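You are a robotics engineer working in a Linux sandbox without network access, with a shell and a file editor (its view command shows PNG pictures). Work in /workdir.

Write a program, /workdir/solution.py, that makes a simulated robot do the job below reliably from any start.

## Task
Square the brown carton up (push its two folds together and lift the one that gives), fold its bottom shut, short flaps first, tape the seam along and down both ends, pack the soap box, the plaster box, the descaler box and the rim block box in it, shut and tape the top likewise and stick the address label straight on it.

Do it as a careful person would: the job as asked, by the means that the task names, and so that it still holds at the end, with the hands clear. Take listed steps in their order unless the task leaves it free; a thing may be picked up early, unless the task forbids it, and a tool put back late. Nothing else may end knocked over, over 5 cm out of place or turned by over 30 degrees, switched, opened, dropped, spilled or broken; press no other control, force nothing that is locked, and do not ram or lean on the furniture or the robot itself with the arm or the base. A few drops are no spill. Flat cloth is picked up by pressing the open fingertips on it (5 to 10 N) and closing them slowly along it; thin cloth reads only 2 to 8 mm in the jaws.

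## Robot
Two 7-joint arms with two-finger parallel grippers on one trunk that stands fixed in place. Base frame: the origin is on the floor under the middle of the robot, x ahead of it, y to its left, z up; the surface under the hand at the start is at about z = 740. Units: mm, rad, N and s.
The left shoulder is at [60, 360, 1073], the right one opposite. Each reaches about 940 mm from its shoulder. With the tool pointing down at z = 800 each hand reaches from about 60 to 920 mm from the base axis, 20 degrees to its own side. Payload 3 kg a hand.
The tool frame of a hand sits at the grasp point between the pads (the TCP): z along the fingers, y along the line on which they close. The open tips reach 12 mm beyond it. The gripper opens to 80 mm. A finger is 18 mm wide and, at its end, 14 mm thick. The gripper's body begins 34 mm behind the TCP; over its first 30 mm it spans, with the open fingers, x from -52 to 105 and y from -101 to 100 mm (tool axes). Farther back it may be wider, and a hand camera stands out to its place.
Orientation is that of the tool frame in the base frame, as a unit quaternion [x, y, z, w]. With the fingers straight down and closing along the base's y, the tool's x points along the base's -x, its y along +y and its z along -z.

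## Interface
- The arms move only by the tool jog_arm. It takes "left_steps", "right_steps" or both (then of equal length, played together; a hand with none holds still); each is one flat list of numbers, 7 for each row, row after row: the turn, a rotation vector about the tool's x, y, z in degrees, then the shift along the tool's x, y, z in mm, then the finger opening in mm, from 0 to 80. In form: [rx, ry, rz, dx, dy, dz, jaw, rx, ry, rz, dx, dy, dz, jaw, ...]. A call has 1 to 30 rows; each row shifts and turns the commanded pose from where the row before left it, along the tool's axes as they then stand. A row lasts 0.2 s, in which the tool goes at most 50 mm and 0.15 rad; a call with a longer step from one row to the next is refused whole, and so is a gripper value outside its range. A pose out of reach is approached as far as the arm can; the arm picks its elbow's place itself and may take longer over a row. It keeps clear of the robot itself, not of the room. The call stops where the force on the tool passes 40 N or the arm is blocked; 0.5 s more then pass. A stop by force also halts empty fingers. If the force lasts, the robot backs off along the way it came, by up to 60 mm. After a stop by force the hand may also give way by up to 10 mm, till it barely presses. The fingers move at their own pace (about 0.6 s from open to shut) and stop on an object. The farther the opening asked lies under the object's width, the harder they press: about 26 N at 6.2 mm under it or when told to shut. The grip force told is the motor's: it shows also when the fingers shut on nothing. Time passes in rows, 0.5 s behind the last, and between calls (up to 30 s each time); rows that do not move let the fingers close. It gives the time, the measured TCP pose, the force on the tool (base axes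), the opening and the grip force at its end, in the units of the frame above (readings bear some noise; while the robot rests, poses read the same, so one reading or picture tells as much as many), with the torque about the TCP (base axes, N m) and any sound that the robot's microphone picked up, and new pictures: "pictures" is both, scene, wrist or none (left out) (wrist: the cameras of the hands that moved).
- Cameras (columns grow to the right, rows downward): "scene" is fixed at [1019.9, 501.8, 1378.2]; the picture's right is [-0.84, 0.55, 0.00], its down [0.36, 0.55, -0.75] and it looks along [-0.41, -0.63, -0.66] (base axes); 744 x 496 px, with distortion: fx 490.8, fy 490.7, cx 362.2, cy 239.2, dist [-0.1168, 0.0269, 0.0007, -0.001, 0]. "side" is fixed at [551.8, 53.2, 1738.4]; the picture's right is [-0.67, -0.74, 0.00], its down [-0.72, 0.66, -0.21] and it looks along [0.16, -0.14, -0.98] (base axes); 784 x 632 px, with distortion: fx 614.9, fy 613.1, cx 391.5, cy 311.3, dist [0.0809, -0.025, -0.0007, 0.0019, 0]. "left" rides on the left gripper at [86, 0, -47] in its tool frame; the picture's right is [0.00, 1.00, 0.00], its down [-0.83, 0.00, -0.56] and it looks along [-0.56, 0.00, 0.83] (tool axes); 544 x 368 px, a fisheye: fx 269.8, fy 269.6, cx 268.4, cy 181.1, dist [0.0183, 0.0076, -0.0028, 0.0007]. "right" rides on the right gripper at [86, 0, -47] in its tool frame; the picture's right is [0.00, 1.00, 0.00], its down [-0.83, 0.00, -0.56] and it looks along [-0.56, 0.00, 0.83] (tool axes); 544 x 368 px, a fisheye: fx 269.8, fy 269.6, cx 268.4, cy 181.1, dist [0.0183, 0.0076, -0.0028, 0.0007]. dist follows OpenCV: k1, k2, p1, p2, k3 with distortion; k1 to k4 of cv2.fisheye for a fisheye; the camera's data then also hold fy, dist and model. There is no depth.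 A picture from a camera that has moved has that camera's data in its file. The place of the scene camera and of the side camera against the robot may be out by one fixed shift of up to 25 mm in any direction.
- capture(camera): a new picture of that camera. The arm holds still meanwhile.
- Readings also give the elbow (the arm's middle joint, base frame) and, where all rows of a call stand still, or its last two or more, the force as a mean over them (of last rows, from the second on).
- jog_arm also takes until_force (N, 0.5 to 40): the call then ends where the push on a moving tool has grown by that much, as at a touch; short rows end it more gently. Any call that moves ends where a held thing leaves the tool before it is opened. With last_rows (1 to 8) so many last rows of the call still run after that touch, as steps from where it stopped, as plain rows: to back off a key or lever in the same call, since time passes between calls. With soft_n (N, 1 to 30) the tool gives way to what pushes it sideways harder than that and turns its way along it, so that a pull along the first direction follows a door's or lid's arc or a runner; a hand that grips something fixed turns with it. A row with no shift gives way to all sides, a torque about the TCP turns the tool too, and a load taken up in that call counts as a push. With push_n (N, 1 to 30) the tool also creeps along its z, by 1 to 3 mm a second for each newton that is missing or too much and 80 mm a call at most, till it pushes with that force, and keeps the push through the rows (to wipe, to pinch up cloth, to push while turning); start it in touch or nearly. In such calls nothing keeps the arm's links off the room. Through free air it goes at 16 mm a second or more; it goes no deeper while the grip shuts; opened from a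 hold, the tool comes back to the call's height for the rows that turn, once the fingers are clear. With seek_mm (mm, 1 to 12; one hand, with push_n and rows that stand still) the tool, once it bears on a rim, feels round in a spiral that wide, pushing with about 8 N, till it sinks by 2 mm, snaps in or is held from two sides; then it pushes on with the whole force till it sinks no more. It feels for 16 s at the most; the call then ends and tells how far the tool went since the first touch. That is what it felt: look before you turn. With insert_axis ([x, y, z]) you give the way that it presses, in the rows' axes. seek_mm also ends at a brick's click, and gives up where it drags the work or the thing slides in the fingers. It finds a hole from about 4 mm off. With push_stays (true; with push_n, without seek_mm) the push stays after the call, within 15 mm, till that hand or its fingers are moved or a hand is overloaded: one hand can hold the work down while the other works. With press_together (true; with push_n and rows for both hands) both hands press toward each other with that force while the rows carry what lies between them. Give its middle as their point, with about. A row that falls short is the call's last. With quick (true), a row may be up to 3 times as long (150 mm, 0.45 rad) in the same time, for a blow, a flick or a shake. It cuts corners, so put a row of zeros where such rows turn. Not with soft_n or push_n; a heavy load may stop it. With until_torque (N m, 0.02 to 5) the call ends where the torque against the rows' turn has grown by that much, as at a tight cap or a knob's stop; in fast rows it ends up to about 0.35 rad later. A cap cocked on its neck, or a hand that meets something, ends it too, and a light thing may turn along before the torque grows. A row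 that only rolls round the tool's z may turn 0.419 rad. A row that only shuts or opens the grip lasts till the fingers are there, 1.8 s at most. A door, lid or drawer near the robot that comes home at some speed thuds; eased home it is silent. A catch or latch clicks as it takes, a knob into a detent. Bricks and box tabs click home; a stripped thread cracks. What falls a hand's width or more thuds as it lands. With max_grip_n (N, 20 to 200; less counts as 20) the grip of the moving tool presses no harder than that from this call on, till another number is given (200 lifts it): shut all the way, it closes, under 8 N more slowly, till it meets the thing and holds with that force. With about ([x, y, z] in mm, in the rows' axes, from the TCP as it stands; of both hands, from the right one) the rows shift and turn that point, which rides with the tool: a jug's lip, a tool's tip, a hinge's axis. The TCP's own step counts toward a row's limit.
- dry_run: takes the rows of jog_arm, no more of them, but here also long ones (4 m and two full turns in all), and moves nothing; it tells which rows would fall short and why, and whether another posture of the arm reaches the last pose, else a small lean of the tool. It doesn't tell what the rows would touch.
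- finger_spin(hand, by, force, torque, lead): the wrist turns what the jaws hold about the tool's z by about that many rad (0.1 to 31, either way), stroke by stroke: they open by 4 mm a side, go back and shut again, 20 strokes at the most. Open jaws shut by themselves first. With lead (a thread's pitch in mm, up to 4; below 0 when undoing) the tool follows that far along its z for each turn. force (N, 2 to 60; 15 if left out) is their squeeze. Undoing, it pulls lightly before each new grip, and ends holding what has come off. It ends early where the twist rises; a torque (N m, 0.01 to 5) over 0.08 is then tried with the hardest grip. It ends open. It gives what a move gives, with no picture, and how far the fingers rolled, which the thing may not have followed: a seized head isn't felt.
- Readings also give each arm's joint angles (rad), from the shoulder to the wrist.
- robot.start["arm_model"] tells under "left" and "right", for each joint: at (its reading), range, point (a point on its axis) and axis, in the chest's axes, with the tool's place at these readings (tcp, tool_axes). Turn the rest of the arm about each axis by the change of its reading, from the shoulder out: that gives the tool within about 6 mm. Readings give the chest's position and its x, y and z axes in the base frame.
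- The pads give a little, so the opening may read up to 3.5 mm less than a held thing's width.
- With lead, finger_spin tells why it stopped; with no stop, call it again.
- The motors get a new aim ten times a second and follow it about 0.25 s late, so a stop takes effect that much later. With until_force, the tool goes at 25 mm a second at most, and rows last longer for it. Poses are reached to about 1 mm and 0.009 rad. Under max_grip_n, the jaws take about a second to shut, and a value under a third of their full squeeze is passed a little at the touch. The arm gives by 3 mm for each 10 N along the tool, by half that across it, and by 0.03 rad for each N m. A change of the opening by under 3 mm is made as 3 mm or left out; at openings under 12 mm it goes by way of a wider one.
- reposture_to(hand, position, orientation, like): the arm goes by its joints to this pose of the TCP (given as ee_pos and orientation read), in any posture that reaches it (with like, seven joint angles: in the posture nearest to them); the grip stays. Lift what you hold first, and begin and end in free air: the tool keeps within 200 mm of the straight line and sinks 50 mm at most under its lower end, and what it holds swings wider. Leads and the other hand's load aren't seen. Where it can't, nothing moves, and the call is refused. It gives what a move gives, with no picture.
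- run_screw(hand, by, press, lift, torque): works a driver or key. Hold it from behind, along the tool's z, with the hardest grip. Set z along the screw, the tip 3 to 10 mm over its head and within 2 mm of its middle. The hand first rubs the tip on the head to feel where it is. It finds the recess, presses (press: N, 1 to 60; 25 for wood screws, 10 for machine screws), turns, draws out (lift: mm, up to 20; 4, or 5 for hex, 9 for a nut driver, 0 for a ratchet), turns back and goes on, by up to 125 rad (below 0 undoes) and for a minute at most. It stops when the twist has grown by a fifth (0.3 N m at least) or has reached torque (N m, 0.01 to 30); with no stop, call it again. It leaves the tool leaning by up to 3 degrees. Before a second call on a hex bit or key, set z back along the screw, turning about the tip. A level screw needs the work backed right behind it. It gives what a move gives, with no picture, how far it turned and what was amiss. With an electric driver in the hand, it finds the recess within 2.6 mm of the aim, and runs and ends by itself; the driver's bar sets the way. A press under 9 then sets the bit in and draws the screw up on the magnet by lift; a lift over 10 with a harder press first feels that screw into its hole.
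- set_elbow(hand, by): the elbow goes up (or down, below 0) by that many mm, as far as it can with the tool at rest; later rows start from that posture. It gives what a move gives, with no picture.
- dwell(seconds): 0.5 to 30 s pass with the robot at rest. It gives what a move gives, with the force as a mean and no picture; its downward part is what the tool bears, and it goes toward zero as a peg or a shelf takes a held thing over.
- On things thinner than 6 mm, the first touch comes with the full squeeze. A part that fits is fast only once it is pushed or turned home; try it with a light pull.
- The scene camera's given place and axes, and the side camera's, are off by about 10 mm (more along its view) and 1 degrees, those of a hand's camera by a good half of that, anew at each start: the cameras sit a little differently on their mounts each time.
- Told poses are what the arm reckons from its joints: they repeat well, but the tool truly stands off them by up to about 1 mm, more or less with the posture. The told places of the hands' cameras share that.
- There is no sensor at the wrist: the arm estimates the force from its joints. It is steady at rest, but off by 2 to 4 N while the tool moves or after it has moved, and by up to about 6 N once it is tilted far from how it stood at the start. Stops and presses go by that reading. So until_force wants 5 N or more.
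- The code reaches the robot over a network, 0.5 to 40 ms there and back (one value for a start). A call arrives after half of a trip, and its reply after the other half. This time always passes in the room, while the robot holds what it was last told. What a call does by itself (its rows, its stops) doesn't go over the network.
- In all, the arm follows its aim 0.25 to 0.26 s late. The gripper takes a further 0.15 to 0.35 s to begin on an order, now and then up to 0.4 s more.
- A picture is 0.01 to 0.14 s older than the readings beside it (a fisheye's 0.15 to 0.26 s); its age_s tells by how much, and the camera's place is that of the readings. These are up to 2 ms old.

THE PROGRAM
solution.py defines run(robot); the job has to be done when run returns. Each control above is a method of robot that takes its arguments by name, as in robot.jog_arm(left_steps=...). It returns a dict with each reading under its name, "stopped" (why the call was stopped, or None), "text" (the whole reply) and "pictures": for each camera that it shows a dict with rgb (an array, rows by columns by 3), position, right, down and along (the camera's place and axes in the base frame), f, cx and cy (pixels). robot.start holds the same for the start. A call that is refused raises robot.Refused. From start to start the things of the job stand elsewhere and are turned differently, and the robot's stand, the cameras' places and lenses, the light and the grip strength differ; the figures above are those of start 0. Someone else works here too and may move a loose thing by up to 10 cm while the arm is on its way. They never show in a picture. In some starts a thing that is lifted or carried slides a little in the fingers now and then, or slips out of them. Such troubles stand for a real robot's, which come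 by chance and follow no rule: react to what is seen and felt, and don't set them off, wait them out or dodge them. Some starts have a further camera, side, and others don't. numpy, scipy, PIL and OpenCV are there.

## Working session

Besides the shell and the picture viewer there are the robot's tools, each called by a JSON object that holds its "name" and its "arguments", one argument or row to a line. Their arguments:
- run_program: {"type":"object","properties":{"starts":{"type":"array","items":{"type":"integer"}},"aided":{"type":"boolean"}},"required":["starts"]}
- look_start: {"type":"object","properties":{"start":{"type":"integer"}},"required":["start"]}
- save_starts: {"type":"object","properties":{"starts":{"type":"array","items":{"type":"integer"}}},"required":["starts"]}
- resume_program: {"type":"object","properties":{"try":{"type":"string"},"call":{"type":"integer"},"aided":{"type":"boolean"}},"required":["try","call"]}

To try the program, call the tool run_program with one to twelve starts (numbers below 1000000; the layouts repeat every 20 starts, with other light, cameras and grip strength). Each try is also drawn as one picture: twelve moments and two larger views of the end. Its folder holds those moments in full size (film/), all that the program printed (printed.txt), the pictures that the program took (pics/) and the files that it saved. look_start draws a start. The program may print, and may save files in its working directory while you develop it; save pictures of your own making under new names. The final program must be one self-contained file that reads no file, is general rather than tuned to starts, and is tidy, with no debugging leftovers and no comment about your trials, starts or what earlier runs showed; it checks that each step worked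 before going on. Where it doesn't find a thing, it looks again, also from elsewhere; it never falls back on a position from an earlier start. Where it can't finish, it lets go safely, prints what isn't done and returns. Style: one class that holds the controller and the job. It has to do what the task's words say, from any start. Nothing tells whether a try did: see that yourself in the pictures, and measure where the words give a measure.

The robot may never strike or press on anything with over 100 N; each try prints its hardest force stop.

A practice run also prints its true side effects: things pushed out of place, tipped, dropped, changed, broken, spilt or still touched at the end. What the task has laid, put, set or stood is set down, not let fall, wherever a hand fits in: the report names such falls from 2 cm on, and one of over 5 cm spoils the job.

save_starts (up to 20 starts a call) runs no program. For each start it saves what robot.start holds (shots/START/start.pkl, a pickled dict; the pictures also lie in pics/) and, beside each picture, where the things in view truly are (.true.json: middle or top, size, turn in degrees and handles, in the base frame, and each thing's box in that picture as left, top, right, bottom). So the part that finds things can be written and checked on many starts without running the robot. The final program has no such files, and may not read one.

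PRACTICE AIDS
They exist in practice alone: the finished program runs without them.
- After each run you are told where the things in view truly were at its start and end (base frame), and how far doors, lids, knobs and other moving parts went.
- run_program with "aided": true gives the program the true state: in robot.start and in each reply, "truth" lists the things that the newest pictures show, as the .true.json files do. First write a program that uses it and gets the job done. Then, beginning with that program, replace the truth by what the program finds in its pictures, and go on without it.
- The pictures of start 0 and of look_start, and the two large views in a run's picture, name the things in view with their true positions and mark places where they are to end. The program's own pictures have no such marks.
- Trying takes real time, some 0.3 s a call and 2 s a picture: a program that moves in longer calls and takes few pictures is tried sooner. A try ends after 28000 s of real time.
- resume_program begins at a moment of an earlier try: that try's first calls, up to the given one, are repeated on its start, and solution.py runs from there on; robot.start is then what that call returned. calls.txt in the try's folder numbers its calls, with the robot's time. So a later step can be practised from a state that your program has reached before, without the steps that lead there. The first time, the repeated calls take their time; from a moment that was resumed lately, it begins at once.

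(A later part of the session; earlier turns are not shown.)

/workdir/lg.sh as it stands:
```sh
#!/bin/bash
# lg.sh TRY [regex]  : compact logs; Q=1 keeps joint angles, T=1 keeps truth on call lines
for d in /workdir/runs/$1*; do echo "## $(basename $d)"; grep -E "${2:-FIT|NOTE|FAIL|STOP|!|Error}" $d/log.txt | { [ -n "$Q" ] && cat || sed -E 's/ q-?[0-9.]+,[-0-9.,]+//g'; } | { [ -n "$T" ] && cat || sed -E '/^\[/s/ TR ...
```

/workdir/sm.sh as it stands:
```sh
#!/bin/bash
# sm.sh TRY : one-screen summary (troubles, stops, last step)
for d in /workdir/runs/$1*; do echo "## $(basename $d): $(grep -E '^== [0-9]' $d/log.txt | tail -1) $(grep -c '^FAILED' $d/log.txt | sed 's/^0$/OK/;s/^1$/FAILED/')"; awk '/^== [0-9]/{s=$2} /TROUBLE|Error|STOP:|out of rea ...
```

```bash
cd /workdir && cat src/e_flaps.py src/f_tape.py
```

```text
    # ------------------------------------------------------------ folding flaps

    def place(self):
        """The middle of the standing carton's rim, and its directions: to its far end and to its left."""
        along = rot(Z, self.carton[2]) @ X
        return vec(*self.carton[:2], self.rim), along, np.cross(Z, along)

    def locate(self, views, drift=20, flaps=(8, 8, 8, 8), least=0.55):
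        """Follow the standing carton, which is known within this drift and its flaps within these angles."""
        model = standing_model(self.rim, self.lower_flaps)
        span = (drift, drift, drift / 3, 2 if self.lower_flaps else drift / 3, *flaps)
        found, share = fit(model, self.carton, span, views, 'brown', [i for i in range(4, 8) if span[i] > 8])
        if share < least:
            raise RuntimeError('the carton is not where it should be')
        self.carton = found

    def fold_short_flaps(self):
        """Bend both short flaps far in, each with the inner finger of one hand, so that they stay down."""
        def pose(end, inward, up):
            centre, along, left = self.place()
            lean, jaw = rot(left, -12), 80 if end < 0 else 66
            point = centre + end * (LENGTH / 2 - inward) * along + (up - 4) * Z + end * (jaw / 2 + 14) * lean @ along
            return touching(point, lean @ frame(-Z, -end * left), jaw, 26)

        def bending(angle):
            if angle <= 90:
                return 46 * sin(angle) - BOARD * cos(angle), 50 * cos(angle) + BOARD * sin(angle)
            lever = 32 - 0.16 * (angle - 90)
            return lever + 14, (lever * cos(angle) + BOARD) / sin(angle) - 0.15 * (angle - 90)

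        centre, along, left = self.place()
        self.move((centre + 180 * left - 60 * along + 170 * Z, rot(along, -40) @ frame(-Z, left - along), 80),
                  (centre - 180 * left + 60 * along + 170 * Z, rot(along, 40) @ frame(-Z, -along), 80))
        self.locate(self.look(*HANDS), 30)
        self.move(pose(-1, -20, 125), pose(1, -14, 104))
        self.trim(*HANDS)
        self.locate(self.look(*HANDS), 6)
        self.move(pose(-1, -20, 55), pose(1, -14, 55), step=15)
        self.move_both([(pose(-1, *bending(angle)), pose(1, *bending(angle)))
                        for angle in (10, 30, 60, 90, 110, 120, 134)], step=8)
        self.move_both([(pose(-1, *bending(90)), pose(1, *bending(90))), (pose(-1, 20, 45), pose(1, 20, 45)),
                        (pose(-1, -10, 125), pose(1, 0, 104))], step=12)
        self.carton[[5, 7]] = 62
        self.locate(self.look(*HANDS), 15, (8, 15, 8, 15))
        if self.carton[[5, 7]].min() < 55:
            raise RuntimeError('a short flap springs back too far')

    def fold_long_flaps(self):
        """While the right hand keeps the short flaps down, fold the long ones over them by their edges."""
        def pose(side, inward, up, lean, offset, overlap=0):
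            centre, along, left = self.place()
            axes = rot(along, -side * lean) @ frame(-Z, left)
            point = centre + offset * along + side * (WIDTH / 2 - inward) * left + up * Z + overlap * axes[:, 2]
            return touching(point, axes, 80, 9 * side)

        def on_edge(side, angle, press):
            return pose(side, 85 * sin(angle) - BOARD * cos(angle), 85 * cos(angle) + BOARD * sin(angle) - press,
                        np.interp(angle, (15, 80), (90, 58)), -145, 16)

        def keeper(shift, up, jaw=80, sideways=-4):
            centre, along, left = self.place()
            point = centre + shift * along + sideways * left + up * Z
            return touching(point, rot(along, 30) @ frame(-Z, left), jaw, -9)

        def bend(hand, side, angles):
            self.move(**{hand: [on_edge(side, angle, 4) for angle in angles]}, step=5)

        def land(hand, side):
            self.move(**{hand: on_edge(side, 0, -18)}, step=20)
            self.trim(hand)
            self.move(**{hand: on_edge(side, 0, -2)}, step=5)
            self.move(**{hand: on_edge(side, 0, 4)}, step=2)

        centre, along, left = self.place()
        self.move([pose(1, -70, 170, 30, -125), pose(1, -110, 110, 60, -125)])
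        self.move(right=[(centre - 40 * left + 190 * Z, rot(along, 15) @ frame(-Z, -along), 80), keeper(0, 170, 80, 5)])
        self.locate(self.look(*HANDS), 6, (4, 10, 4, 10))
        self.move(right=[keeper(0, 130, 80, 5), keeper(0, 70)], step=25)
        self.trim('right')
        self.move(right=[keeper(*point) for point in riding_flaps(LENGTH / 2, self.carton[[7, 5]], -8)], step=8)
        self.carton[[5, 7]] = 91
        self.locate(self.look(*HANDS), 15, (6, 0, 6, 0))
        self.move(pose(1, -50, 125, 80, -135))
        land('left', 1)
        bend('left', 1, (10, 20, 30, 40, 45))
        out = self.aim['right'][1][:, 2]
        self.move(right=[moved(self.aim['right'], -30 * out), moved(self.aim['right'], -120 * out),
                         pose(-1, -30, 130, 70, -100), on_edge(-1, 0, -25)], step=15)
        bend('left', 1, (55, 65, 75, 86))
        self.move([on_edge(1, angle, 0) for angle in (70, 55, 40)]
                  + [on_edge(1, 30, -50), pose(1, -80, 130, 50, -125)], step=12)
        self.carton[4:] = 0, 88, 40, 88
        self.locate(self.look(*HANDS), 12, (6, 6, 12, 6))
        land('right', -1)
        bend('right', -1, (10, 20, 30, 40, 45, 55, 65, 75, 86))
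        self.move(right=[on_edge(-1, angle, 0) for angle in (70, 55, 40)] + [on_edge(-1, 30, -60)], step=12)
        self.carton[4:] = 42, 88, 34, 88
        self.move(right=[pose(-1, -60, 170, 45, -100)])
        self.rest(*HANDS)

    # ------------------------------------------------------------ taping

    def find_gun(self, model):
        views = []
        for place in ((600, -480, self.table + 270, -20, -10), (660, -560, self.table + 250, 20, -10)):
            self.move(right=looking(*place))
            views += self.look('right')
        guess = spot(views, 'red', (128, 24), self.table + 40, (560, 1000, -800, -380))
        if guess is None:
            raise RuntimeError('the tape gun is not to be seen')
        fits = [fit(model, guess - (0, 0, turn), (12, 12, 8), views, GUN_COLOUR)[0] for turn in (0, 180)]
        return max(fits, key=lambda p: judge(model, p, views, GUN_COLOUR)[0])

    def holding_gun(self, position, axes, jaw=0):
        """The right hand's pose that has the tape gun here."""
        offset, turn = self.gun_hold
        return position - axes @ turn.T @ offset, axes @ turn.T, jaw

    def over_gun(self, place, up, jaw=0):
        return self.holding_gun(vec(*place[:2], self.table + GUN_HEIGHT + up), rot(Z, place[2]), jaw)

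    def take_gun(self):
        """Take the tape gun by its handle, leaning so that its butt comes to rest under the camera."""
        def model(p):
            return gun_parts(vec(p[0], p[1], self.table + GUN_HEIGHT), rot(Z, p[2]))

        self.gun_hold = GUN_HAND.T @ -GUN_GRASP, GUN_HAND.T
        place = self.find_gun(model)
        self.move(right=self.over_gun(place, 75, 60))
        self.trim('right')
        close, share = fit(model, place, (8, 8, 3), self.look('right'), GUN_COLOUR)
        if share < 0.5 or norm((close - place) * (0.5, 1, 1)) > 6:
            raise RuntimeError('the tape gun is no longer there')
        self.move(right=[self.over_gun(place, 45, 44), self.over_gun(place, 0, 44)], step=15, max_grip_n=200)
        self.gun_place = place
        if not self.shut('right', 23, 200):
            raise RuntimeError('the tape gun is not between the fingers')
        self.move(right=self.over_gun(place, 150), step=15)
        self.move(right=(vec(690, -520, self.table + 270),), step=15)
        gun_truth(self)

    def rolling(self, x, z, tilt, side=0):
        """The right hand's pose that has the gun's roller here on the carton, its handle raised by tilt."""
        centre, along, left = self.place()
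        axes = frame(-left, cos(tilt) * along - sin(tilt) * Z)
        return self.holding_gun(centre + x * along + side * left + z * Z - axes @ ROLLER, axes)

    def roll(self, *path, step=4):
        """Take the roller through these places, and tell what was heard meanwhile."""
        self.heard = []
        self.move(right=[self.rolling(*point) for point in path], step=step, turn=3 if step < 10 else 5)
        return ' '.join(self.heard)

    def measure_gun(self):
        """Hold the gun over the seam and see from the near end how it lies in the fingers."""
        def held(p):
            axes = tool_axes @ turn @ from_rotvec(np.radians(p[3:]))
            return position + axes @ (turn.T @ offset + p[:3]), axes

        centre, along, left = self.place()
        self.roll((100, 110, 80, -130), (140, 95, 80), step=25)
        self.move((centre - 110 * along + 190 * Z, rot(left, -50) @ frame(-Z, -along), 80))
        views = self.look('left')
        (position, tool_axes, _), (offset, turn) = self.pose('right'), self.gun_hold
        found, share = fit(lambda p: gun_parts(*held(p)), np.zeros(6), (12, 1, 6, 1, 7, 2), views, GUN_COLOUR)
        if share < 0.5:
            raise RuntimeError('the tape gun is not in the hand as it should be')
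        origin, axes = held(found)
        self.gun_hold = tool_axes.T @ (origin - position), tool_axes.T @ axes
        gun_truth(self)
        return views

    def hold_flaps(self, views):
        """Press both long flaps shut near the carton's near end, with a left finger on each."""
        def pose(shift, up, jaw, lean=15):
            centre, along, left = self.place()
            return touching(centre - 70 * along + shift * left + up * Z, rot(left, -lean) @ frame(-Z, -along), jaw, 9)

        self.move(pose(0, 130, 80))
        self.trim('left')
        self.locate(views + self.look('left'), 12, (12, 0, 12, 0))
        path = list(riding_flaps(WIDTH / 2, self.carton[[4, 6]], -3))
        self.move([pose(*point) for point in path], step=8)
        self.carton[4:] = 90
        self.locate(self.look('left'), 8, (3, 0, 3, 0), 0.35)
        position, axes, jaw = self.aim['left']
        tips, tilted = position + axes @ vec(9, 0, TIP), rot(axes[:, 1], -15) @ axes
        self.move(touching(tips, tilted, jaw, 9), turn=3)

    def dab(self, end, heights, tilt):
        """Press the roller on an end wall at these heights, briskly because the gun slowly gives way."""
        heard = ''
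        for z in heights:
            clear = (150 * end, z, tilt)
            for depth in (117, 111):
                heard += self.roll(clear, clear, *[(end * depth, z, tilt)] * 3, clear, step=45)
                if 'rip' in heard:
                    break
            if end < 0 and z < -30 and 'snap' in heard:
                return

    def feel_top(self, x, tilt):
        """Let the roller down on the seam, and allow for how far the gun has crept out of the fingers."""
        self.roll((150, 45, 90), (x, 45, tilt), step=10)
        idle = self.force('right')[2]
        self.move(right=self.rolling(x, 0, tilt), step=2, until_force=8)
        self.wait('right', 2)
        pressing = self.force('right')[2] - idle
        creep = self.pose('right')[0][2] + pressing / 2.5 - self.rolling(x, BOARD + 12, tilt)[0][2]
        self.note('creep', creep, pressing)
        offset, turn = self.gun_hold
        self.gun_hold = offset + creep * turn[:, 0], turn

    def tape_seam(self):
        """Lay tape up the far end, along the seam and down the near end, and cut it."""
        def holder(x, y, up):
            return touching(centre + x * along + y * left + up * Z, rot(along, -45) @ frame(-Z, left), 80, 9)

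        self.hold_flaps(self.measure_gun())
        centre, along, left = self.place()
        self.roll((160, 60, 90), (160, -46, 100), step=25)
        self.trim('right')
        self.roll((150, -46, 98), step=10)
        self.dab(1, (-46, -37, -26, -8), 98)
        self.feel_top(107, 80)
        self.roll((107, 9, 80), (-5, 8, 80), step=6)

        # The flaps are held by tape now, so the left hand makes way and only keeps the carton still.
        self.move(moved(self.aim['left'], 25 * Z), step=5)
        self.move([moved(self.aim['left'], 35 * Z - 40 * along + 30 * left),
                   (centre - 120 * along + 170 * left + 90 * Z, rot(along, -30) @ frame(-Z, left - along), 80),
                   holder(-30, 80, 45), holder(-30, 48, 15)])
        self.trim('left')
        self.move(holder(-30, 48, -3), step=3)
        self.roll((-60, 4, 62), (-112, -2, 46), (-124, 0, 44), step=6)
        self.roll((-135, 25, 40), (-162, 25, 32), (-162, -8, 25), step=10)
        self.dab(-1, (-8, -20, -29, -37, -45), 25)
        self.roll((-150, -40, 25), (-126, -40, 25))
        for tilt in (35, 45, 55):
            if 'snap' in self.roll((-126, -40, tilt)):
                break
        self.roll((-160, -40, 50), (-190, -20, 55), step=8)
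        self.roll((-170, 100, 70, -60), (-120, 110, 80, -200), step=25)
        self.move(moved(self.aim['left'], 80 * Z))
        gun_truth(self)

    def return_gun(self):
        place = self.gun_place
        self.move(right=[(vec(690, -520, self.table + 310), *self.over_gun(place, 0)[1:]),
                         self.over_gun(place, 100), self.over_gun(place, 25)], step=25, turn=5)
        self.move(right=self.over_gun(place, 0), step=4)
        self.wait('right', 3, 44)
        self.move(right=self.over_gun(place, 150, 44), step=25)
        self.rest(*HANDS)

    def bare_length(self, views):
        """How much of the tape's way, along the seam and down both ends, has the hue of the card beside it."""
        centre, along, left = self.place()
        ways = [(end * along, centre + end * (LENGTH / 2 + BOARD) * along - np.outer(range(12, 48, 2), Z))
                for end in (1, -1)] + [(Z, centre + BOARD * Z + np.outer(range(-108, 109, 2), along))]
        across = np.outer((-14, -10, -6, 6, 10, 14, -52, -46, -40, 40, 46, 52), left)
        bare = 0
        for normal, points in ways:
            contrast = np.zeros(len(points))
            for view in views:
                pixels = project(view, points[:, None] + across)
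                hues = lookup(view.colours, pixels)[..., :2]
                change = np.linalg.norm(np.median(hues[:, :6], axis=1) - np.median(hues[:, 6:], axis=1), axis=1)
                shown = lookup(view.free, pixels).all(axis=1) & ((view.origin - points) @ normal > 0)
                contrast = np.maximum(contrast, shown * change)
            self.note('contrast', 100 * contrast[::1 if len(points) < 30 else 8])
            bare += 2 * int((contrast < 0.07).sum())
        return bare

    def check_tape(self):
        centre, along, left = self.place()
        self.move((centre - 150 * along + 20 * left + 90 * Z, rot(left, -10) @ frame(-Z, -along), 80))
        views = self.look('left')
        self.rest('left')
        self.move(right=[(centre + 60 * along - 200 * left + 150 * Z, frame(-Z, -left), 80),
                         (centre + 130 * along - 90 * left + 110 * Z, rot(along, 10) @ frame(-Z, along - left), 80)])
        views += self.look('right')
        self.move(right=(centre + 60 * along - 200 * left + 150 * Z, frame(-Z, -left), 80))
        self.rest('right')
        self.locate(views, 15, (0, 0, 0, 0))
        if self.bare_length(views) > 4:
            raise RuntimeError('the tape does not cover the seam and both ends')

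    def tape(self):
        self.take_gun()
        self.tape_seam()
        self.return_gun()
        self.check_tape()

    # ------------------------------------------------------------ turning the carton over

    def quarter_turn(self, start, heading, end, last_heading, leans):
        """Take the carton between the hands at start, tip it away from the robot and set it down at end."""
        def clamp(point, axes, depth):
            along, left, _ = axes.T
            return [touching(point + side * (88.5 - depth) * left,
                             frame(sin(lean) * along - side * cos(lean) * left, -along), 50, 9 if lean else 0)
                    for side, lean in zip((1, -1), leans)]

        def carried(part):
            point = start + part * (end - start)
            point[2] = self.table + 16 + (end[2] - self.table) * sin(90 * part) + (start[2] - self.table) * cos(90 * part)
            return clamp(point, rot(Z, heading + part * (last_heading - heading)) @ rot(Y, 90 * part), 5)

        first, last = rot(Z, heading), rot(Z, last_heading) @ rot(Y, 90)
        if self.aim['left'][1][2, 2] < -0.9:
            self.move_both([clamp(start + 120 * Z, first, -70), clamp(start + 20 * Z, first, -30)], step=25)
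        self.move(*clamp(start, first, -12), step=25)
        self.trim(*HANDS)
        self.move(*clamp(start, first, 5), step=3)
        self.note('clamp', (self.force('left') - self.force('right')) @ first[:, 1])
        if (self.force('left') - self.force('right')) @ first[:, 1] < 8:
            raise RuntimeError('the carton is not between the hands')
        self.move_both([carried(part) for part in np.linspace(0, 1, 10)], step=20, turn=6)
        self.move(*clamp(end, last, 5), step=4)
        self.move(*clamp(end, last, -25), step=6)

    def turn_over(self):
        """Stand the carton on its taped bottom, by two quarter turns."""
        centre, along, _ = self.place()
        table = self.table
        self.quarter_turn(vec(*centre[:2], table + 143) - 50 * along, self.carton[2], vec(645, -165, table + 173.5), 0,
                          (20, 0))
        goal, heading = vec(636, -146, table + 85), -19
        self.quarter_turn(vec(606.5, -165, table + 150), 0, goal + 26.5 * rot(Z, heading) @ X, heading, (20, 10))
        out = rot(Z, heading) @ Y
        self.move(moved(self.aim['left'], 35 * out + 180 * Z), moved(self.aim['right'], -35 * out + 180 * Z))
        self.rim, self.lower_flaps = table + HEIGHT + 1, 90
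        self.carton = vec(*goal[:2], heading, 90, 0, 0, 0, 0)
        self.rest(*HANDS)
        self.move(looking(560, 0, table + 300, -45), looking(560, -330, table + 300, 45))
        self.locate(self.look(*HANDS), 25)
```

```bash
cd /workdir && cat src/g_pack.py src/h_label.py src/z_run.py dev.py ed.py
```

```text
    # ------------------------------------------------------------ packing

    def find_level(self, views, colour, size, top):
        """Where a thing lies level with its top at this height: x, y and heading, or None."""
        guess = spot(views, colour, size[:2], top, (520, 1030, -160, 460))
        if guess is None:
            return None
        found, share = fit(level_model(size, top - size[2] / 2), guess, (14, 14, 10), views, colour)
        return found if share > 0.45 else None

    def look_round(self, name):
        """Find the label and the boxes that are not packed, looking further while the one named is missing."""
        things = {key: (colour, size, self.table + size[2]) for key, (colour, size) in BOXES.items()
                  if key not in self.packed}
        things['label'] = 'white', LABEL, self.table + FEEDER_HEIGHT
        for places in (((700, 110, 0, -20), (690, 210, -35, -15)), ((600, 100, 0, -25), (740, 20, 30, -10)),
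                       ((620, 300, 0, -20), (760, 240, -20, 0))):
            views = []
            for x, y, yaw, pitch in places:
                self.move(looking(x, y, self.table + 260, yaw, pitch))
                views += self.look('left')
            found = {key: self.find_level(views, *thing) for key, thing in things.items()}
            if found['label'] is not None:
                self.label = np.r_[found['label'][:2], wrap(found['label'][2], 180)]
            if found[name] is not None and self.label is not None:
                return {key: place for key, place in found.items() if key in BOXES and place is not None}
        raise RuntimeError('the %s is not to be seen' % name)

    def box_parts(self, name, place):
        size = BOXES[name][1]
        return level_model(size, self.table + size[2] / 2)(place)

    def obstacles(self, boxes):
        axes = rot(Z, self.label[2])
        parts = [(FEEDER, vec(*self.label[:2], self.table + FEEDER_HEIGHT / 2) + 14 * axes[:, 0], axes)]
        parts += standing_model(self.rim, self.lower_flaps)(self.carton)
        return parts + [part for name, place in boxes.items() for part in self.box_parts(name, place)]

    def over_box(self, name, place, up, jaw=None):
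        """The left hand's pose for taking a box by its long sides, the camera to the left."""
        _, width, height = BOXES[name][1]
        left = rot(Z, 90 + wrap(place[2] - 90, 180)) @ X
        axes = rot(np.cross(left, Z), -4) @ frame(-Z, left)
        return vec(*place[:2], self.table + height - 5 + up), axes, width + 20 if jaw is None else jaw

    def room_at(self, name, place, others):
        """How much the hand has to spare, in room and in reach, when it takes a box that lies here."""
        pose = self.over_box(name, place, 0)
        return min(REACH - norm(place[:2] - LEFT_SHOULDER), gap(hand_parts(*pose), others))

    def drag_box(self, name, place, others):
        """Press the shut fingers on a box and slide it to the nearest spot where it can be taken."""
        def on_top(shift, up, axes):
            return pressing(vec(*place[:2], self.table + BOXES[name][1][2] + up) + shift - 6 * unit(best), axes)

        def free(shift, spare):
            if place[0] + shift[0] < 630 or self.room_at(name, place + shift, others) < spare:
                return False
            gaps = [gap(self.box_parts(name, place + part * shift), others) for part in np.linspace(0, 1, 6)]
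            return min(gaps) >= min(8, gaps[0])

        shifts = [reach * rot(Z, turn) @ X for reach in range(20, 200, 15) for turn in range(0, 360, 20)]
        best = next((shift for spare in (14, 5) for shift in shifts if free(shift, spare)), None)
        if best is None:
            raise RuntimeError('there is no room to take the %s' % name)
        grips = [rot(Z, yaw) @ rot(X, -lean) @ rot(Y, -15) @ frame(-Z, Y) for lean in (0, 15) for yaw in (0, -20, 20)]
        axes = max(grips, key=lambda turn: min(8, *(gap(hand_parts(*on_top(part * best, -3, turn)), others)
                                                    for part in (0, 1))))
        self.move([on_top(0, 200, axes), on_top(0, 25, axes)])
        self.trim('left')
        self.move(on_top(0, -3, axes), step=4)
        self.note('drag', best, self.force('left'))
        self.move(on_top(best, -3, axes), step=6)
        self.move([on_top(best, 15, axes), on_top(best, 220, axes)])

    def take_box(self, name):
        colour, size = BOXES[name]
        for _ in range(4):
            boxes = self.look_round(name)
            place = boxes.pop(name)
            others = self.obstacles(boxes)
            self.note('room', name, self.room_at(name, place, others))
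            if self.room_at(name, place, others) > 2:
                break
            self.drag_box(name, place, others)
        else:
            raise RuntimeError('the %s does not slide clear' % name)
        self.move([self.over_box(name, place, 220), self.over_box(name, place, 65)])
        self.trim('left')
        close, share = fit(level_model(size, self.table + size[2] / 2), place, (8, 8, 5), self.look('left'), colour)
        if share < 0.45 or norm(close - place) > 8:
            raise RuntimeError('the %s is no longer there' % name)
        self.move(self.over_box(name, close, 30), step=15)
        if not self.move(self.over_box(name, close, 0), step=5, until_force=10):
            raise RuntimeError('the fingers meet something beside the %s' % name)
        self.taken_from = self.over_box(name, close, 0)
        if not self.shut('left', size[1], 20):
            raise RuntimeError('the %s is not between the fingers' % name)
        self.move([self.over_box(name, close, 20, 0), self.over_box(name, close, 215, 0)], step=25)

    def inside(self, x, z, jaw, tilt=0, lean=4):
        """The left hand's pose in the open carton, with its body and its camera clear of the walls."""
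        centre, along, left = self.place()
        return (vec(*centre[:2], self.table + z) + x * along - 27 * left,
                rot(left, tilt) @ rot(along, -lean) @ frame(-Z, left), jaw)

    def pack_box(self, name):
        """Put a box in: the first one at the far end, the others in a pile between the short flaps."""
        colour, size = BOXES[name]
        self.move(right=looking(560, -400, self.table + 300, 45))
        self.take_box(name)
        self.move(self.inside(0, 245, 0), step=25)
        self.locate(self.look('right'), 8)
        x, floor = (0, self.stack) if self.packed else (17, 2 * BOARD)
        z = floor + size[2] - 5
        tilt = 4 if x == 0 and z < 42 else 0
        z = max(z, 42 - 130 * sin(tilt))
        self.move([self.inside(0, 245, 0), self.inside(0, 150, 0), self.inside(x, z + 15, 0, tilt)], step=15)
        self.move(self.inside(x, z, 0, tilt), step=3, until_force=10)
        self.wait('left', 4, size[1] + 14)
        self.taken_from = None
        self.move(moved(self.aim['left'], 22 * Z), step=10)
        if self.packed:
            self.stack += size[2]
        else:
            self.move([self.inside(-23, 62, 0, 10, 6)] * 3 + [self.inside(-23, 43, 0, 10, 6)], step=8)
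            self.move([self.inside(-20, 43, 40, 10, 6), self.inside(-12, 45, 80, 5)]
                      + [self.inside(10, 45, 80)] * 2 + [self.inside(0, 50, 50)], step=4)
        self.packed.append(name)
        self.move([self.inside(0, 150, None), self.inside(0, 230, 80)], step=20)
        centre, along, left = self.place()
        middle = centre + (5 * x) * along - 27 * left
        found, share = fit(level_model(size, self.table + floor + size[2] / 2), (*middle[:2], self.carton[2] + 90),
                           (12, 12, 10), self.look('left'), colour)
        self.note('packed', name, (vec(*found[:2], 0) - centre) @ np.column_stack([along, left]), share)
        self.move(self.inside(0, 250, 80))

    def push_out(self):
        """Slide the packed carton out to where the tape gun reaches its near end."""
        def pushing(x, z):
            return touching(vec(*centre[:2], self.table + z) + (x - LENGTH / 2 - BOARD) * along - 10 * left,
                            frame(along - 0.6 * Z, -Z), 80, -9)

        centre, along, left = self.place()
        way = (690 - centre[0]) / along[0]
        self.rest('right')
        self.move([(vec(470, 60, self.table + 270), DOWN), pushing(-60, 200), pushing(-25, 50)])
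        self.move(pushing(way, 50), step=5)
        self.move([pushing(way - 30, 50), pushing(way - 70, 230)], step=20)
        self.carton[:2] += way * along[:2]
        self.rest('left')


    # ------------------------------------------------------------ the label

    def peel_label(self):
        """Pinch the label's free end from the front and peel it off its feeder."""
        def pose(forward, up, jaw):
            out = rot(Z, self.label[2]) @ X
            point = vec(*self.label[:2], self.table + FEEDER_HEIGHT + up) + (forward + 17 - LABEL[0] / 2) * out
            return touching(point, frame(out - Z, np.cross(Z, out)), jaw)

        self.look_round('label')
        self.move([pose(-60, 160, 40), pose(-45, 30, 40)])
        self.trim('left')
        close, share = fit(level_model(LABEL, self.table + FEEDER_HEIGHT), self.label, (8, 8, 3), self.look('left'),
                           'white')
        if share < 0.5 or norm(close - self.label) > 6:
            raise RuntimeError('the label is no longer there')
        self.move([pose(-40, 0, 40), pose(0, 0, 40)], step=10, max_grip_n=200)
        self.move([pose(0, 0, 0)] * 2 + [pose(2, 6, 0), pose(3, 10, 0)] + [pose(3, 10, 0)] * 3)
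        self.move([pose(4, 20, 0), pose(12, 45, 0), pose(28, 78, 0), pose(22, 115, 0)], step=5)
        self.move(pose(-60, 170, 0), step=15)
        if judge(level_model(LABEL, self.table + FEEDER_HEIGHT), close, self.look('left'), 'white')[1] > 0.4:
            raise RuntimeError('the label stays on its feeder')

    def lay_label(self):
        """Let the label's hanging end down on the left flap, lay the rest after it and press it on."""
        def pose(x, z, tilt, jaw=0):
            axes = frame(cos(tilt) * along - sin(tilt) * Z, left)
            point = centre + x * along + 44 * left + (3 + z) * Z + min(jaw, 4) * (sin(tilt) * along + cos(tilt) * Z)
            return touching(point, axes, jaw)

        def finger(x, up):
            return pressing(centre + x * along + 44 * left + (3 + up) * Z, rot(left, -25) @ frame(-Z, left))

        centre, along, left = self.place()
        self.move([pose(-10, 150, 45), pose(0, 110, 45)], step=15)
        self.trim('left')
        self.move([pose(*point) for point in ((0, 95, 45), (-2, 80, 45), (-8, 70, 45), (-18, 55, 48), (-28, 35, 52),
                                              (-33, 19, 60))], step=4)
        self.move([pose(-33, 19, 60, 14)] * 4)
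        self.move([pose(x, z, 60, 14) for x, z in ((-50, 20), (-70, 22), (-90, 50))], step=4)
        self.move([finger(-40, 90)])
        found, share = fit(level_model(LABEL, self.rim + 3), (*(centre + 20 * along + 44 * left)[:2], self.carton[2]),
                           (25, 25, 8), self.look('left'), 'white')
        if share < 0.4:
            raise RuntimeError('the label does not lie on the carton')
        middle = (vec(*found[:2], 0) - centre) @ along
        for x in (38, 0, -38):
            self.move(finger(middle + x, 15), step=15)
            self.move([finger(middle + x, -4)] * 4, step=4)
            self.note('dab', self.force('left'))
            self.move(finger(middle + x, 25), step=10)
        self.move([finger(middle, 90)])
        self.move((None, None, 80))
        found, share = fit(level_model(LABEL, self.rim + 3), found, (10, 10, 5), self.look('left'), 'white')
        self.rest('left')
        if share < 0.7 or abs(found[2] - self.carton[2]) > 5:
            raise RuntimeError('the label is not flat and straight')

    # ------------------------------------------------------------ the job

    def withdraw(self):
        """Back both hands off what they touch, put back what they hold, and bring them to rest."""
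        for hand in HANDS:
            position, axes, _ = self.pose(hand)
            back = position - 20 * axes[:, 2]
            self.aim[hand] = position, axes, self.aim[hand][2]
            with suppress(RuntimeError):
                self.move(**{hand: [(back,), (vec(*back[:2], max(back[2], self.table + 290)),)]}, step=15)
        if self.taken_from and self.holds('left'):
            self.move([moved(self.taken_from[:2], height * Z) for height in (220, 20)], step=25)
            self.move(self.taken_from[:2], step=4, until_force=10)
            self.wait('left', 4, self.taken_from[2])
            self.move(moved(self.taken_from, 220 * Z))
        self.taken_from = None
        if self.holds('right'):
            self.return_gun()
        self.rest(*HANDS)

    def attempt(self, step, tries):
        """Try a step until it works, and tell whether it did."""
        for _ in range(tries):
            try:
                step()
                return True
            except (RuntimeError, self.robot.Refused) as trouble:
                print('Trouble:', trouble)
                self.note('TROUBLE', str(trouble))
            with suppress(RuntimeError, self.robot.Refused):
                self.withdraw()
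        return False

    def steps(self):
        """What is to be done, how, and how often that may be tried."""
        def closing(end):
            return [('fold the short %s flaps' % end, self.fold_short_flaps, 2),
                    ('fold the long %s flaps' % end, self.fold_long_flaps, 2), ('tape the ' + end, self.tape, 4)]

        return [('look over the table', self.survey, 2), ('square the carton up', self.square_up, 4),
                *closing('bottom'), ('turn the carton over', self.turn_over, 1),
                *[('pack the ' + name, partial(self.pack_box, name), 4) for name in BOXES],
                ('slide the carton out', self.push_out, 1), *closing('top'),
                ('peel the label', self.peel_label, 3), ('stick the label on', self.lay_label, 1)]

    def run(self):
        steps = self.steps()
        while steps and self.attempt(*steps[0][1:]):
            steps.pop(0)
        print('Not done: ' + ', '.join(name for name, *_ in steps) if steps else 'The job is done.')


def run(robot):
    CartonJob(robot).run()


# ======================= development harness (not part of the final file)
import sys, pickle, traceback
from PIL import Image, ImageDraw
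LOG = open('log.txt', 'w'); TRUTH = {}; NOW = {'n': 0, 'k': 0}
def log(*a): print(*a, file=LOG, flush=True)
def fm(v, n=0): return ','.join(f'{x:.{n}f}' for x in np.ravel(v))
def caller():
    f = sys._getframe(2)
    while f.f_code.co_name in ('play', 'move', 'move_both', '<genexpr>', '<listcomp>', 'wait', 'look', 'call', 'fit'): f = f.f_back
    return f'{f.f_code.co_name}:{f.f_lineno}'
def truth_line():
    T = {n: t for n, (t, k) in TRUTH.items() if k >= NOW['n'] - 1}
    k = lambda n: n[0].replace('b', 'k') + {'wall': 'W', 'bottom': 'B', 'top': 'T'}[n.split()[1]]
    s = ' '.join(sorted((f"{k(n)}{a['now']:.0f}" for n, a in T.items() if 'now' in a), key=lambda x: x[1] + x[0]))
    if 'carton' in T:
        c = T['carton']; s += f" fw={fm(c['centre'])}/{c['yaw']:.0f}/{c['tilt']}"
        if 'back wall' in T: s += ' c=' + fm((vec(*c['centre']) + T['back wall']['centre'])[:2] / 2, 1)
    return s
class Proxy:
    def __init__(s, robot): s.r = robot; s.start = robot.start; s.Refused = robot.Refused; s.job = None
    def __getattr__(s, name):
        def call(**k):
            r = getattr(s.r, name)(**k); NOW['n'] += 1
            if k.get('pictures') and DEV.get('side') and s.start.get('truth') is not None:
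                r['truth'] = (r.get('truth') or []) + (s.r.capture(camera='side' if 'side' in s.start['pictures'] else 'scene').get('truth') or []); NOW['n'] += 1
            for t in r.get('truth') or []: TRUTH[t['name'].replace('brown carton ', '').replace('brown ', '')] = (t, NOW['n'])
            if 'clock' not in r or 'left_ee_pos' not in r: return r
            t = f"[{NOW['n']}] {r['clock']:.0f}s {caller()}" + (' STOP:' + r['stopped'][:110] if r['stopped'] else '')
            for h in HANDS:
                if h + '_steps' in k or k.get('hand') == h:
                    t += f" |{h[0]} {fm(r[h + '_ee_pos'])} F{fm(r[h + '_ft_force'])} w{r[h + '_gripper_width']:.0f} q{fm(r[h + '_joint angles'], 1)}"
            extra = [l for l in r['text'].split('\n') if l and not l.startswith(('clock', 'left_', 'right_', 'left joints', 'right joints', 'chest', 'truth', 'stops so far', 'stopped'))]
            log(t + (' ! ' + ' | '.join(extra)[:200] if extra else '') + ' TR ' + truth_line())
            return r
        return call
real_fit = fit
def fit(model, guess, span, views, colour, scan=()):
    p, q = real_fit(model, guess, span, views, colour, scan); NOW['k'] += 1
    log(f"  FIT{NOW['k']} {caller()} {colour} {fm(p, 1)} q{q:.2f} from {fm(guess)}", *[f"{n}={fm(t['centre'])}/{t['yaw']}" for n, (t, k) in TRUTH.items() if k >= NOW['n'] - 1 and n in {'blue': ['descaler box'], 'green': ['plaster box'], 'yellow': ['rim block box'], 'purple': ['soap box'], 'red or orange': ['red tape gun'], 'white': ['address label']}.get(colour, [])], 'TR ' + truth_line() if colour == 'brown' else '')
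    for i, v in enumerate(views[-3:]):
        im = Image.fromarray(v.rgb); d = ImageDraw.Draw(im); _, px, n, sd = visible_edges(model(p), v)
        for a, s in zip(px, sd): d.point(tuple(a + .5), fill=(255, 0, 0) if s else (0, 255, 255))
        im.save(f"fit{NOW['k']:03d}_{i}.png")
    pickle.dump((guess, span, colour, [{k: x for k, x in vars(v).items() if k not in ('colours', 'edges', 'tints')} | {'ground': (log_colours(v) - v.colours)[0, 0]} for v in views]), open(f"fit{NOW['k']:03d}.pkl", 'wb'))
    return p, q
CartonJob.note = lambda s, *a: log('  NOTE', *[x if isinstance(x, str) else fm(x, 1) for x in a])
def gun_truth(job):
    for t in job.robot.r.capture(camera='scene').get('truth') or []:
        if t['name'] == 'red tape gun':
            p, R, _ = job.pose('right'); c, h = R.T @ (vec(*t['centre']) - p), R.T @ (vec(*t['handles'][0]) - p)
            log('  NOTE gun in tool: centre', fm(c, 1), 'handle', fm(h, 1), 'pitch', fm(math.degrees(math.atan2(c[2] - h[2], h[0] - c[0])), 1), 'yaw', t['yaw'], 'tilt', t['tilt'])
    NOW['n'] += 1
def run(robot):
    job = CartonJob(Proxy(robot)); states = {}; first = 0
    if 'state' in DEV:
        first, NOW['n'], state = pickle.loads(DEV['state']); vars(job).update(state); job.reply = robot.start
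    for i, (name, step, tries) in list(enumerate(job.steps()))[first:DEV.get('end', 99)]:
        log('==', i, name)
        try:
            if not job.attempt(step, min(tries, DEV.get('tries', 9))): raise RuntimeError('gave up')
        except Exception as e:
            log('FAILED', traceback.format_exc()[-700:] if not isinstance(e, RuntimeError) else e)
            break
        states[i + 1] = (i + 1, NOW['n'], pickle.loads(pickle.dumps({k: v for k, v in vars(job).items() if k not in ('robot', 'reply')})))
        pickle.dump(states, open('states.pkl', 'wb')); log('== done; resume step', i + 1, 'at call', NOW['n'])
    if 'after' in globals(): after(job)
    job.robot.capture(camera='scene')
def sub(p,a,b):
    p='/workdir/src/'+[f for f in __import__('os').listdir('/workdir/src') if f.startswith(p)][0] if len(p)==1 else p
    s=open(p).read(); assert s.count(a)==1,(p,s.count(a),a); open(p,'w').write(s.replace(a,b))
```

```bash
cd /workdir && ./sm.sh 077; ./lg.sh 077_start1 'FIT|NOTE|TROUBLE'; ./lg.sh 077_start3 'FIT|NOTE|TROUBLE'; ls runs/077_start1
```

```text
## 077_start0: == 12 fold the long top flaps FAILED
  s9 [259] 541s pack_box:1250 STOP:row 5 (left hand): changed by as much as was asked; the commanded pose now li |l 646,-150,836 F-0,-3,3 w50
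  s12 TROUBLE the carton is not where it should be
  s12 TROUBLE the carton is not where it should be
## 077_start1: == 1 square the carton up FAILED
  s1 TROUBLE the flat carton is no longer there
  s1 TROUBLE the flat carton is no longer there
## 077_start2: == 9 pack the plaster box FAILED
  s7 [210] 447s pack_box:1250 STOP:row 4 (left hand): changed by as much as was asked; the commanded pose now li |l 645,-170,797 F-1,-2,-2 w49
  s9 [242] 501s drag_box:1200 STOP:row 14 (left hand): passed its limit at 65 N |l 782,162,823 F-4,-1,4 w24
  s9 TROUBLE row 14 (left hand): passed its limit at 65 N (the readings are from after the stop); the commanded pose is now the measured one
  s9 [252] 520s drag_box:1202 STOP:row 4 (left hand): passed its limit at 46 N |l 788,162,824 F-1,-0,6 w3
  s9 TROUBLE row 4 (left hand): passed its limit at 46 N (the readings are from after the stop); the commanded pose is now the measured one
## 077_start3: == 1 square the carton up FAILED
  s1 TROUBLE the flat carton is no longer there
  s1 TROUBLE the flat carton is no longer there
## 077_start1
  FIT1 find_flat:661 715.9,-208.6,-72.8,2 q0.97 TR kW178 lW2 fw=718,-209,742/-72/0 c=743.5,-290
  FIT2 confirm_flat:666 717.8,-213.7,-72.7,2 q0.66 TR kW178 lW2 rW2 fw=718,-209,742/-72/0 c=743.5,-290
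  FIT3 find_flat:661 660.5,-173.4,-90,2 q0.96 TR kW178 lW2 fw=662,-175,742/-90/0 c=662,-260
  FIT4 confirm_flat:666 662.9,-179.6,-90.2,2 q0.51 TR kW178 lW2 rW2 fw=662,-175,742/-90/0 c=662,-260
  NOTE TROUBLE the flat carton is no longer there
  FIT5 find_flat:661 660.5,-173.6,-89.9,2 q0.96 TR kW178 lW2 fw=662,-175,742/-90/0 c=662,-260
  FIT6 confirm_flat:666 662.7,-175.6,-90.2,2 q0.48 TR kW178 lW2 rW2 fw=662,-175,742/-90/0 c=662,-260
  NOTE TROUBLE the flat carton is no longer there
## 077_start3
  FIT1 find_flat:661 736.6,-199.1,-91.2,2 q0.97 TR kW178 lW2 rW2 fw=738,-201,742/-91/0 c=736,-286
  FIT2 confirm_flat:666 737.6,-203.5,-91,2 q0.62 TR kW178 lW2 rW2 fw=738,-201,742/-91/0 c=736,-286
  FIT3 find_flat:661 661.4,-173.2,-90.3,2 q0.94 TR kW178 lW2 rW2 fw=663,-176,742/-90/0 c=662.5,-261
  FIT4 confirm_flat:666 665.4,-177.7,-90.4,2 q0.45 TR kW178 lW2 rW2 fw=663,-176,742/-90/0 c=662.5,-261
  NOTE TROUBLE the flat carton is no longer there
  FIT5 find_flat:661 661.8,-173.2,-90.3,2 q0.94 TR kW178 lW2 rW2 fw=663,-176,742/-90/0 c=662.5,-261
  FIT6 confirm_flat:666 665.6,-177.8,-90.5,2 q0.45 TR kW178 lW2 rW2 fw=663,-176,742/-90/0 c=662.5,-261
  NOTE TROUBLE the flat carton is no longer there
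calls.txt
film
film.png
fit001.pkl
fit001_0.png
fit001_1.png
fit002.pkl
fit002_0.png
fit002_1.png
fit003.pkl
fit003_0.png
fit003_1.png
fit004.pkl
fit004_0.png
fit004_1.png
fit005.pkl
fit005_0.png
fit005_1.png
fit006.pkl
fit006_0.png
fit006_1.png
log.txt
pics
printed.txt
solution.py
states.pkl
```

```bash
cd /workdir && cat mont.py; python3 mont.py /tmp/m.png 2 544 runs/077_start3/fit004_0.png runs/077_start3/fit004_1.png runs/077_start1/fit004_0.png runs/077_start1/fit004_1.png; cat offv.py
```

```text
import sys
from PIL import Image, ImageDraw
def mont(files,out,cols=3,w=None,labels=None):
    ims=[Image.open(f).convert('RGB') if isinstance(f,str) else f for f in files]
    if w: ims=[i.resize((w,int(i.height*w/i.width)),Image.LANCZOS) for i in ims]
    W=max(i.width for i in ims);H=max(i.height for i in ims)
    rows=(len(ims)+cols-1)//cols
    M=Image.new('RGB',(W*cols,H*rows))
    d=ImageDraw.Draw(M)
    for k,i in enumerate(ims):
        M.paste(i,((k%cols)*W,(k//cols)*H))
        t=labels[k] if labels else (files[k].split('/')[-1] if isinstance(files[k],str) else '')
        d.rectangle([(k%cols)*W,(k//cols)*H,(k%cols)*W+7*len(t)+4,(k//cols)*H+13],fill=(0,0,0))
        d.text(((k%cols)*W+2,(k//cols)*H+1),t,fill=(255,255,0))
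    M.save(out)
if __name__=='__main__':
    mont(sys.argv[4:],sys.argv[1],int(sys.argv[2]),int(sys.argv[3]) or None)
import pickle,glob,sys,time
from PIL import Image,ImageDraw
from mont import mont
for f in sorted(glob.glob('/workdir/src/[ab]*.py')): exec(compile(open(f).read(),f,'exec'))
np.set_printoptions(precision=2,suppress=True,linewidth=170)
def survey(s,t='060'):
    out,T,S=pickle.load(open(f'/workdir/runs/{t}_start{s}/survey.pkl','rb'))
    return {h:[make_view(r['pictures'][h],(vec(*r[h+'_ee_pos']),Rotation.from_quat(r[h+'_orientation']).as_matrix(),r[h+'_gripper_width']),np.zeros(6)) for r in out] for h in HANDS},T
def draw(v,parts,k=1.5):
    im=Image.fromarray(v.rgb).resize((int(544*k),int(368*k)),Image.BICUBIC); d=ImageDraw.Draw(im)
    _,px,n,sd=visible_edges(parts,v)
    for p,m,s in zip((px+.5)*k-.5,n,sd):
        t=m[::-1]*[1,-1]*1.2; d.line([tuple(p-t),tuple(p+t)],fill=(255,0,0) if s else (0,255,255))
    return im
def ready(s):
    cal=pickle.load(open('cal.pkl','rb')); W,T=survey(s)
    for h in HANDS:
        for v in W[h]: remount(v,cal[s,h]); v.free=free_pixels(v)
        c=table_colour(W[h],740)
        for v in W[h]: develop(v,c)
    return W,T

def load_fit(f):
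    guess,span,colour,vs=pickle.load(open(f,'rb')); V=[SimpleNamespace(**v) for v in vs]
    for v in V: develop(v,v.ground)
    return V,guess,span
```

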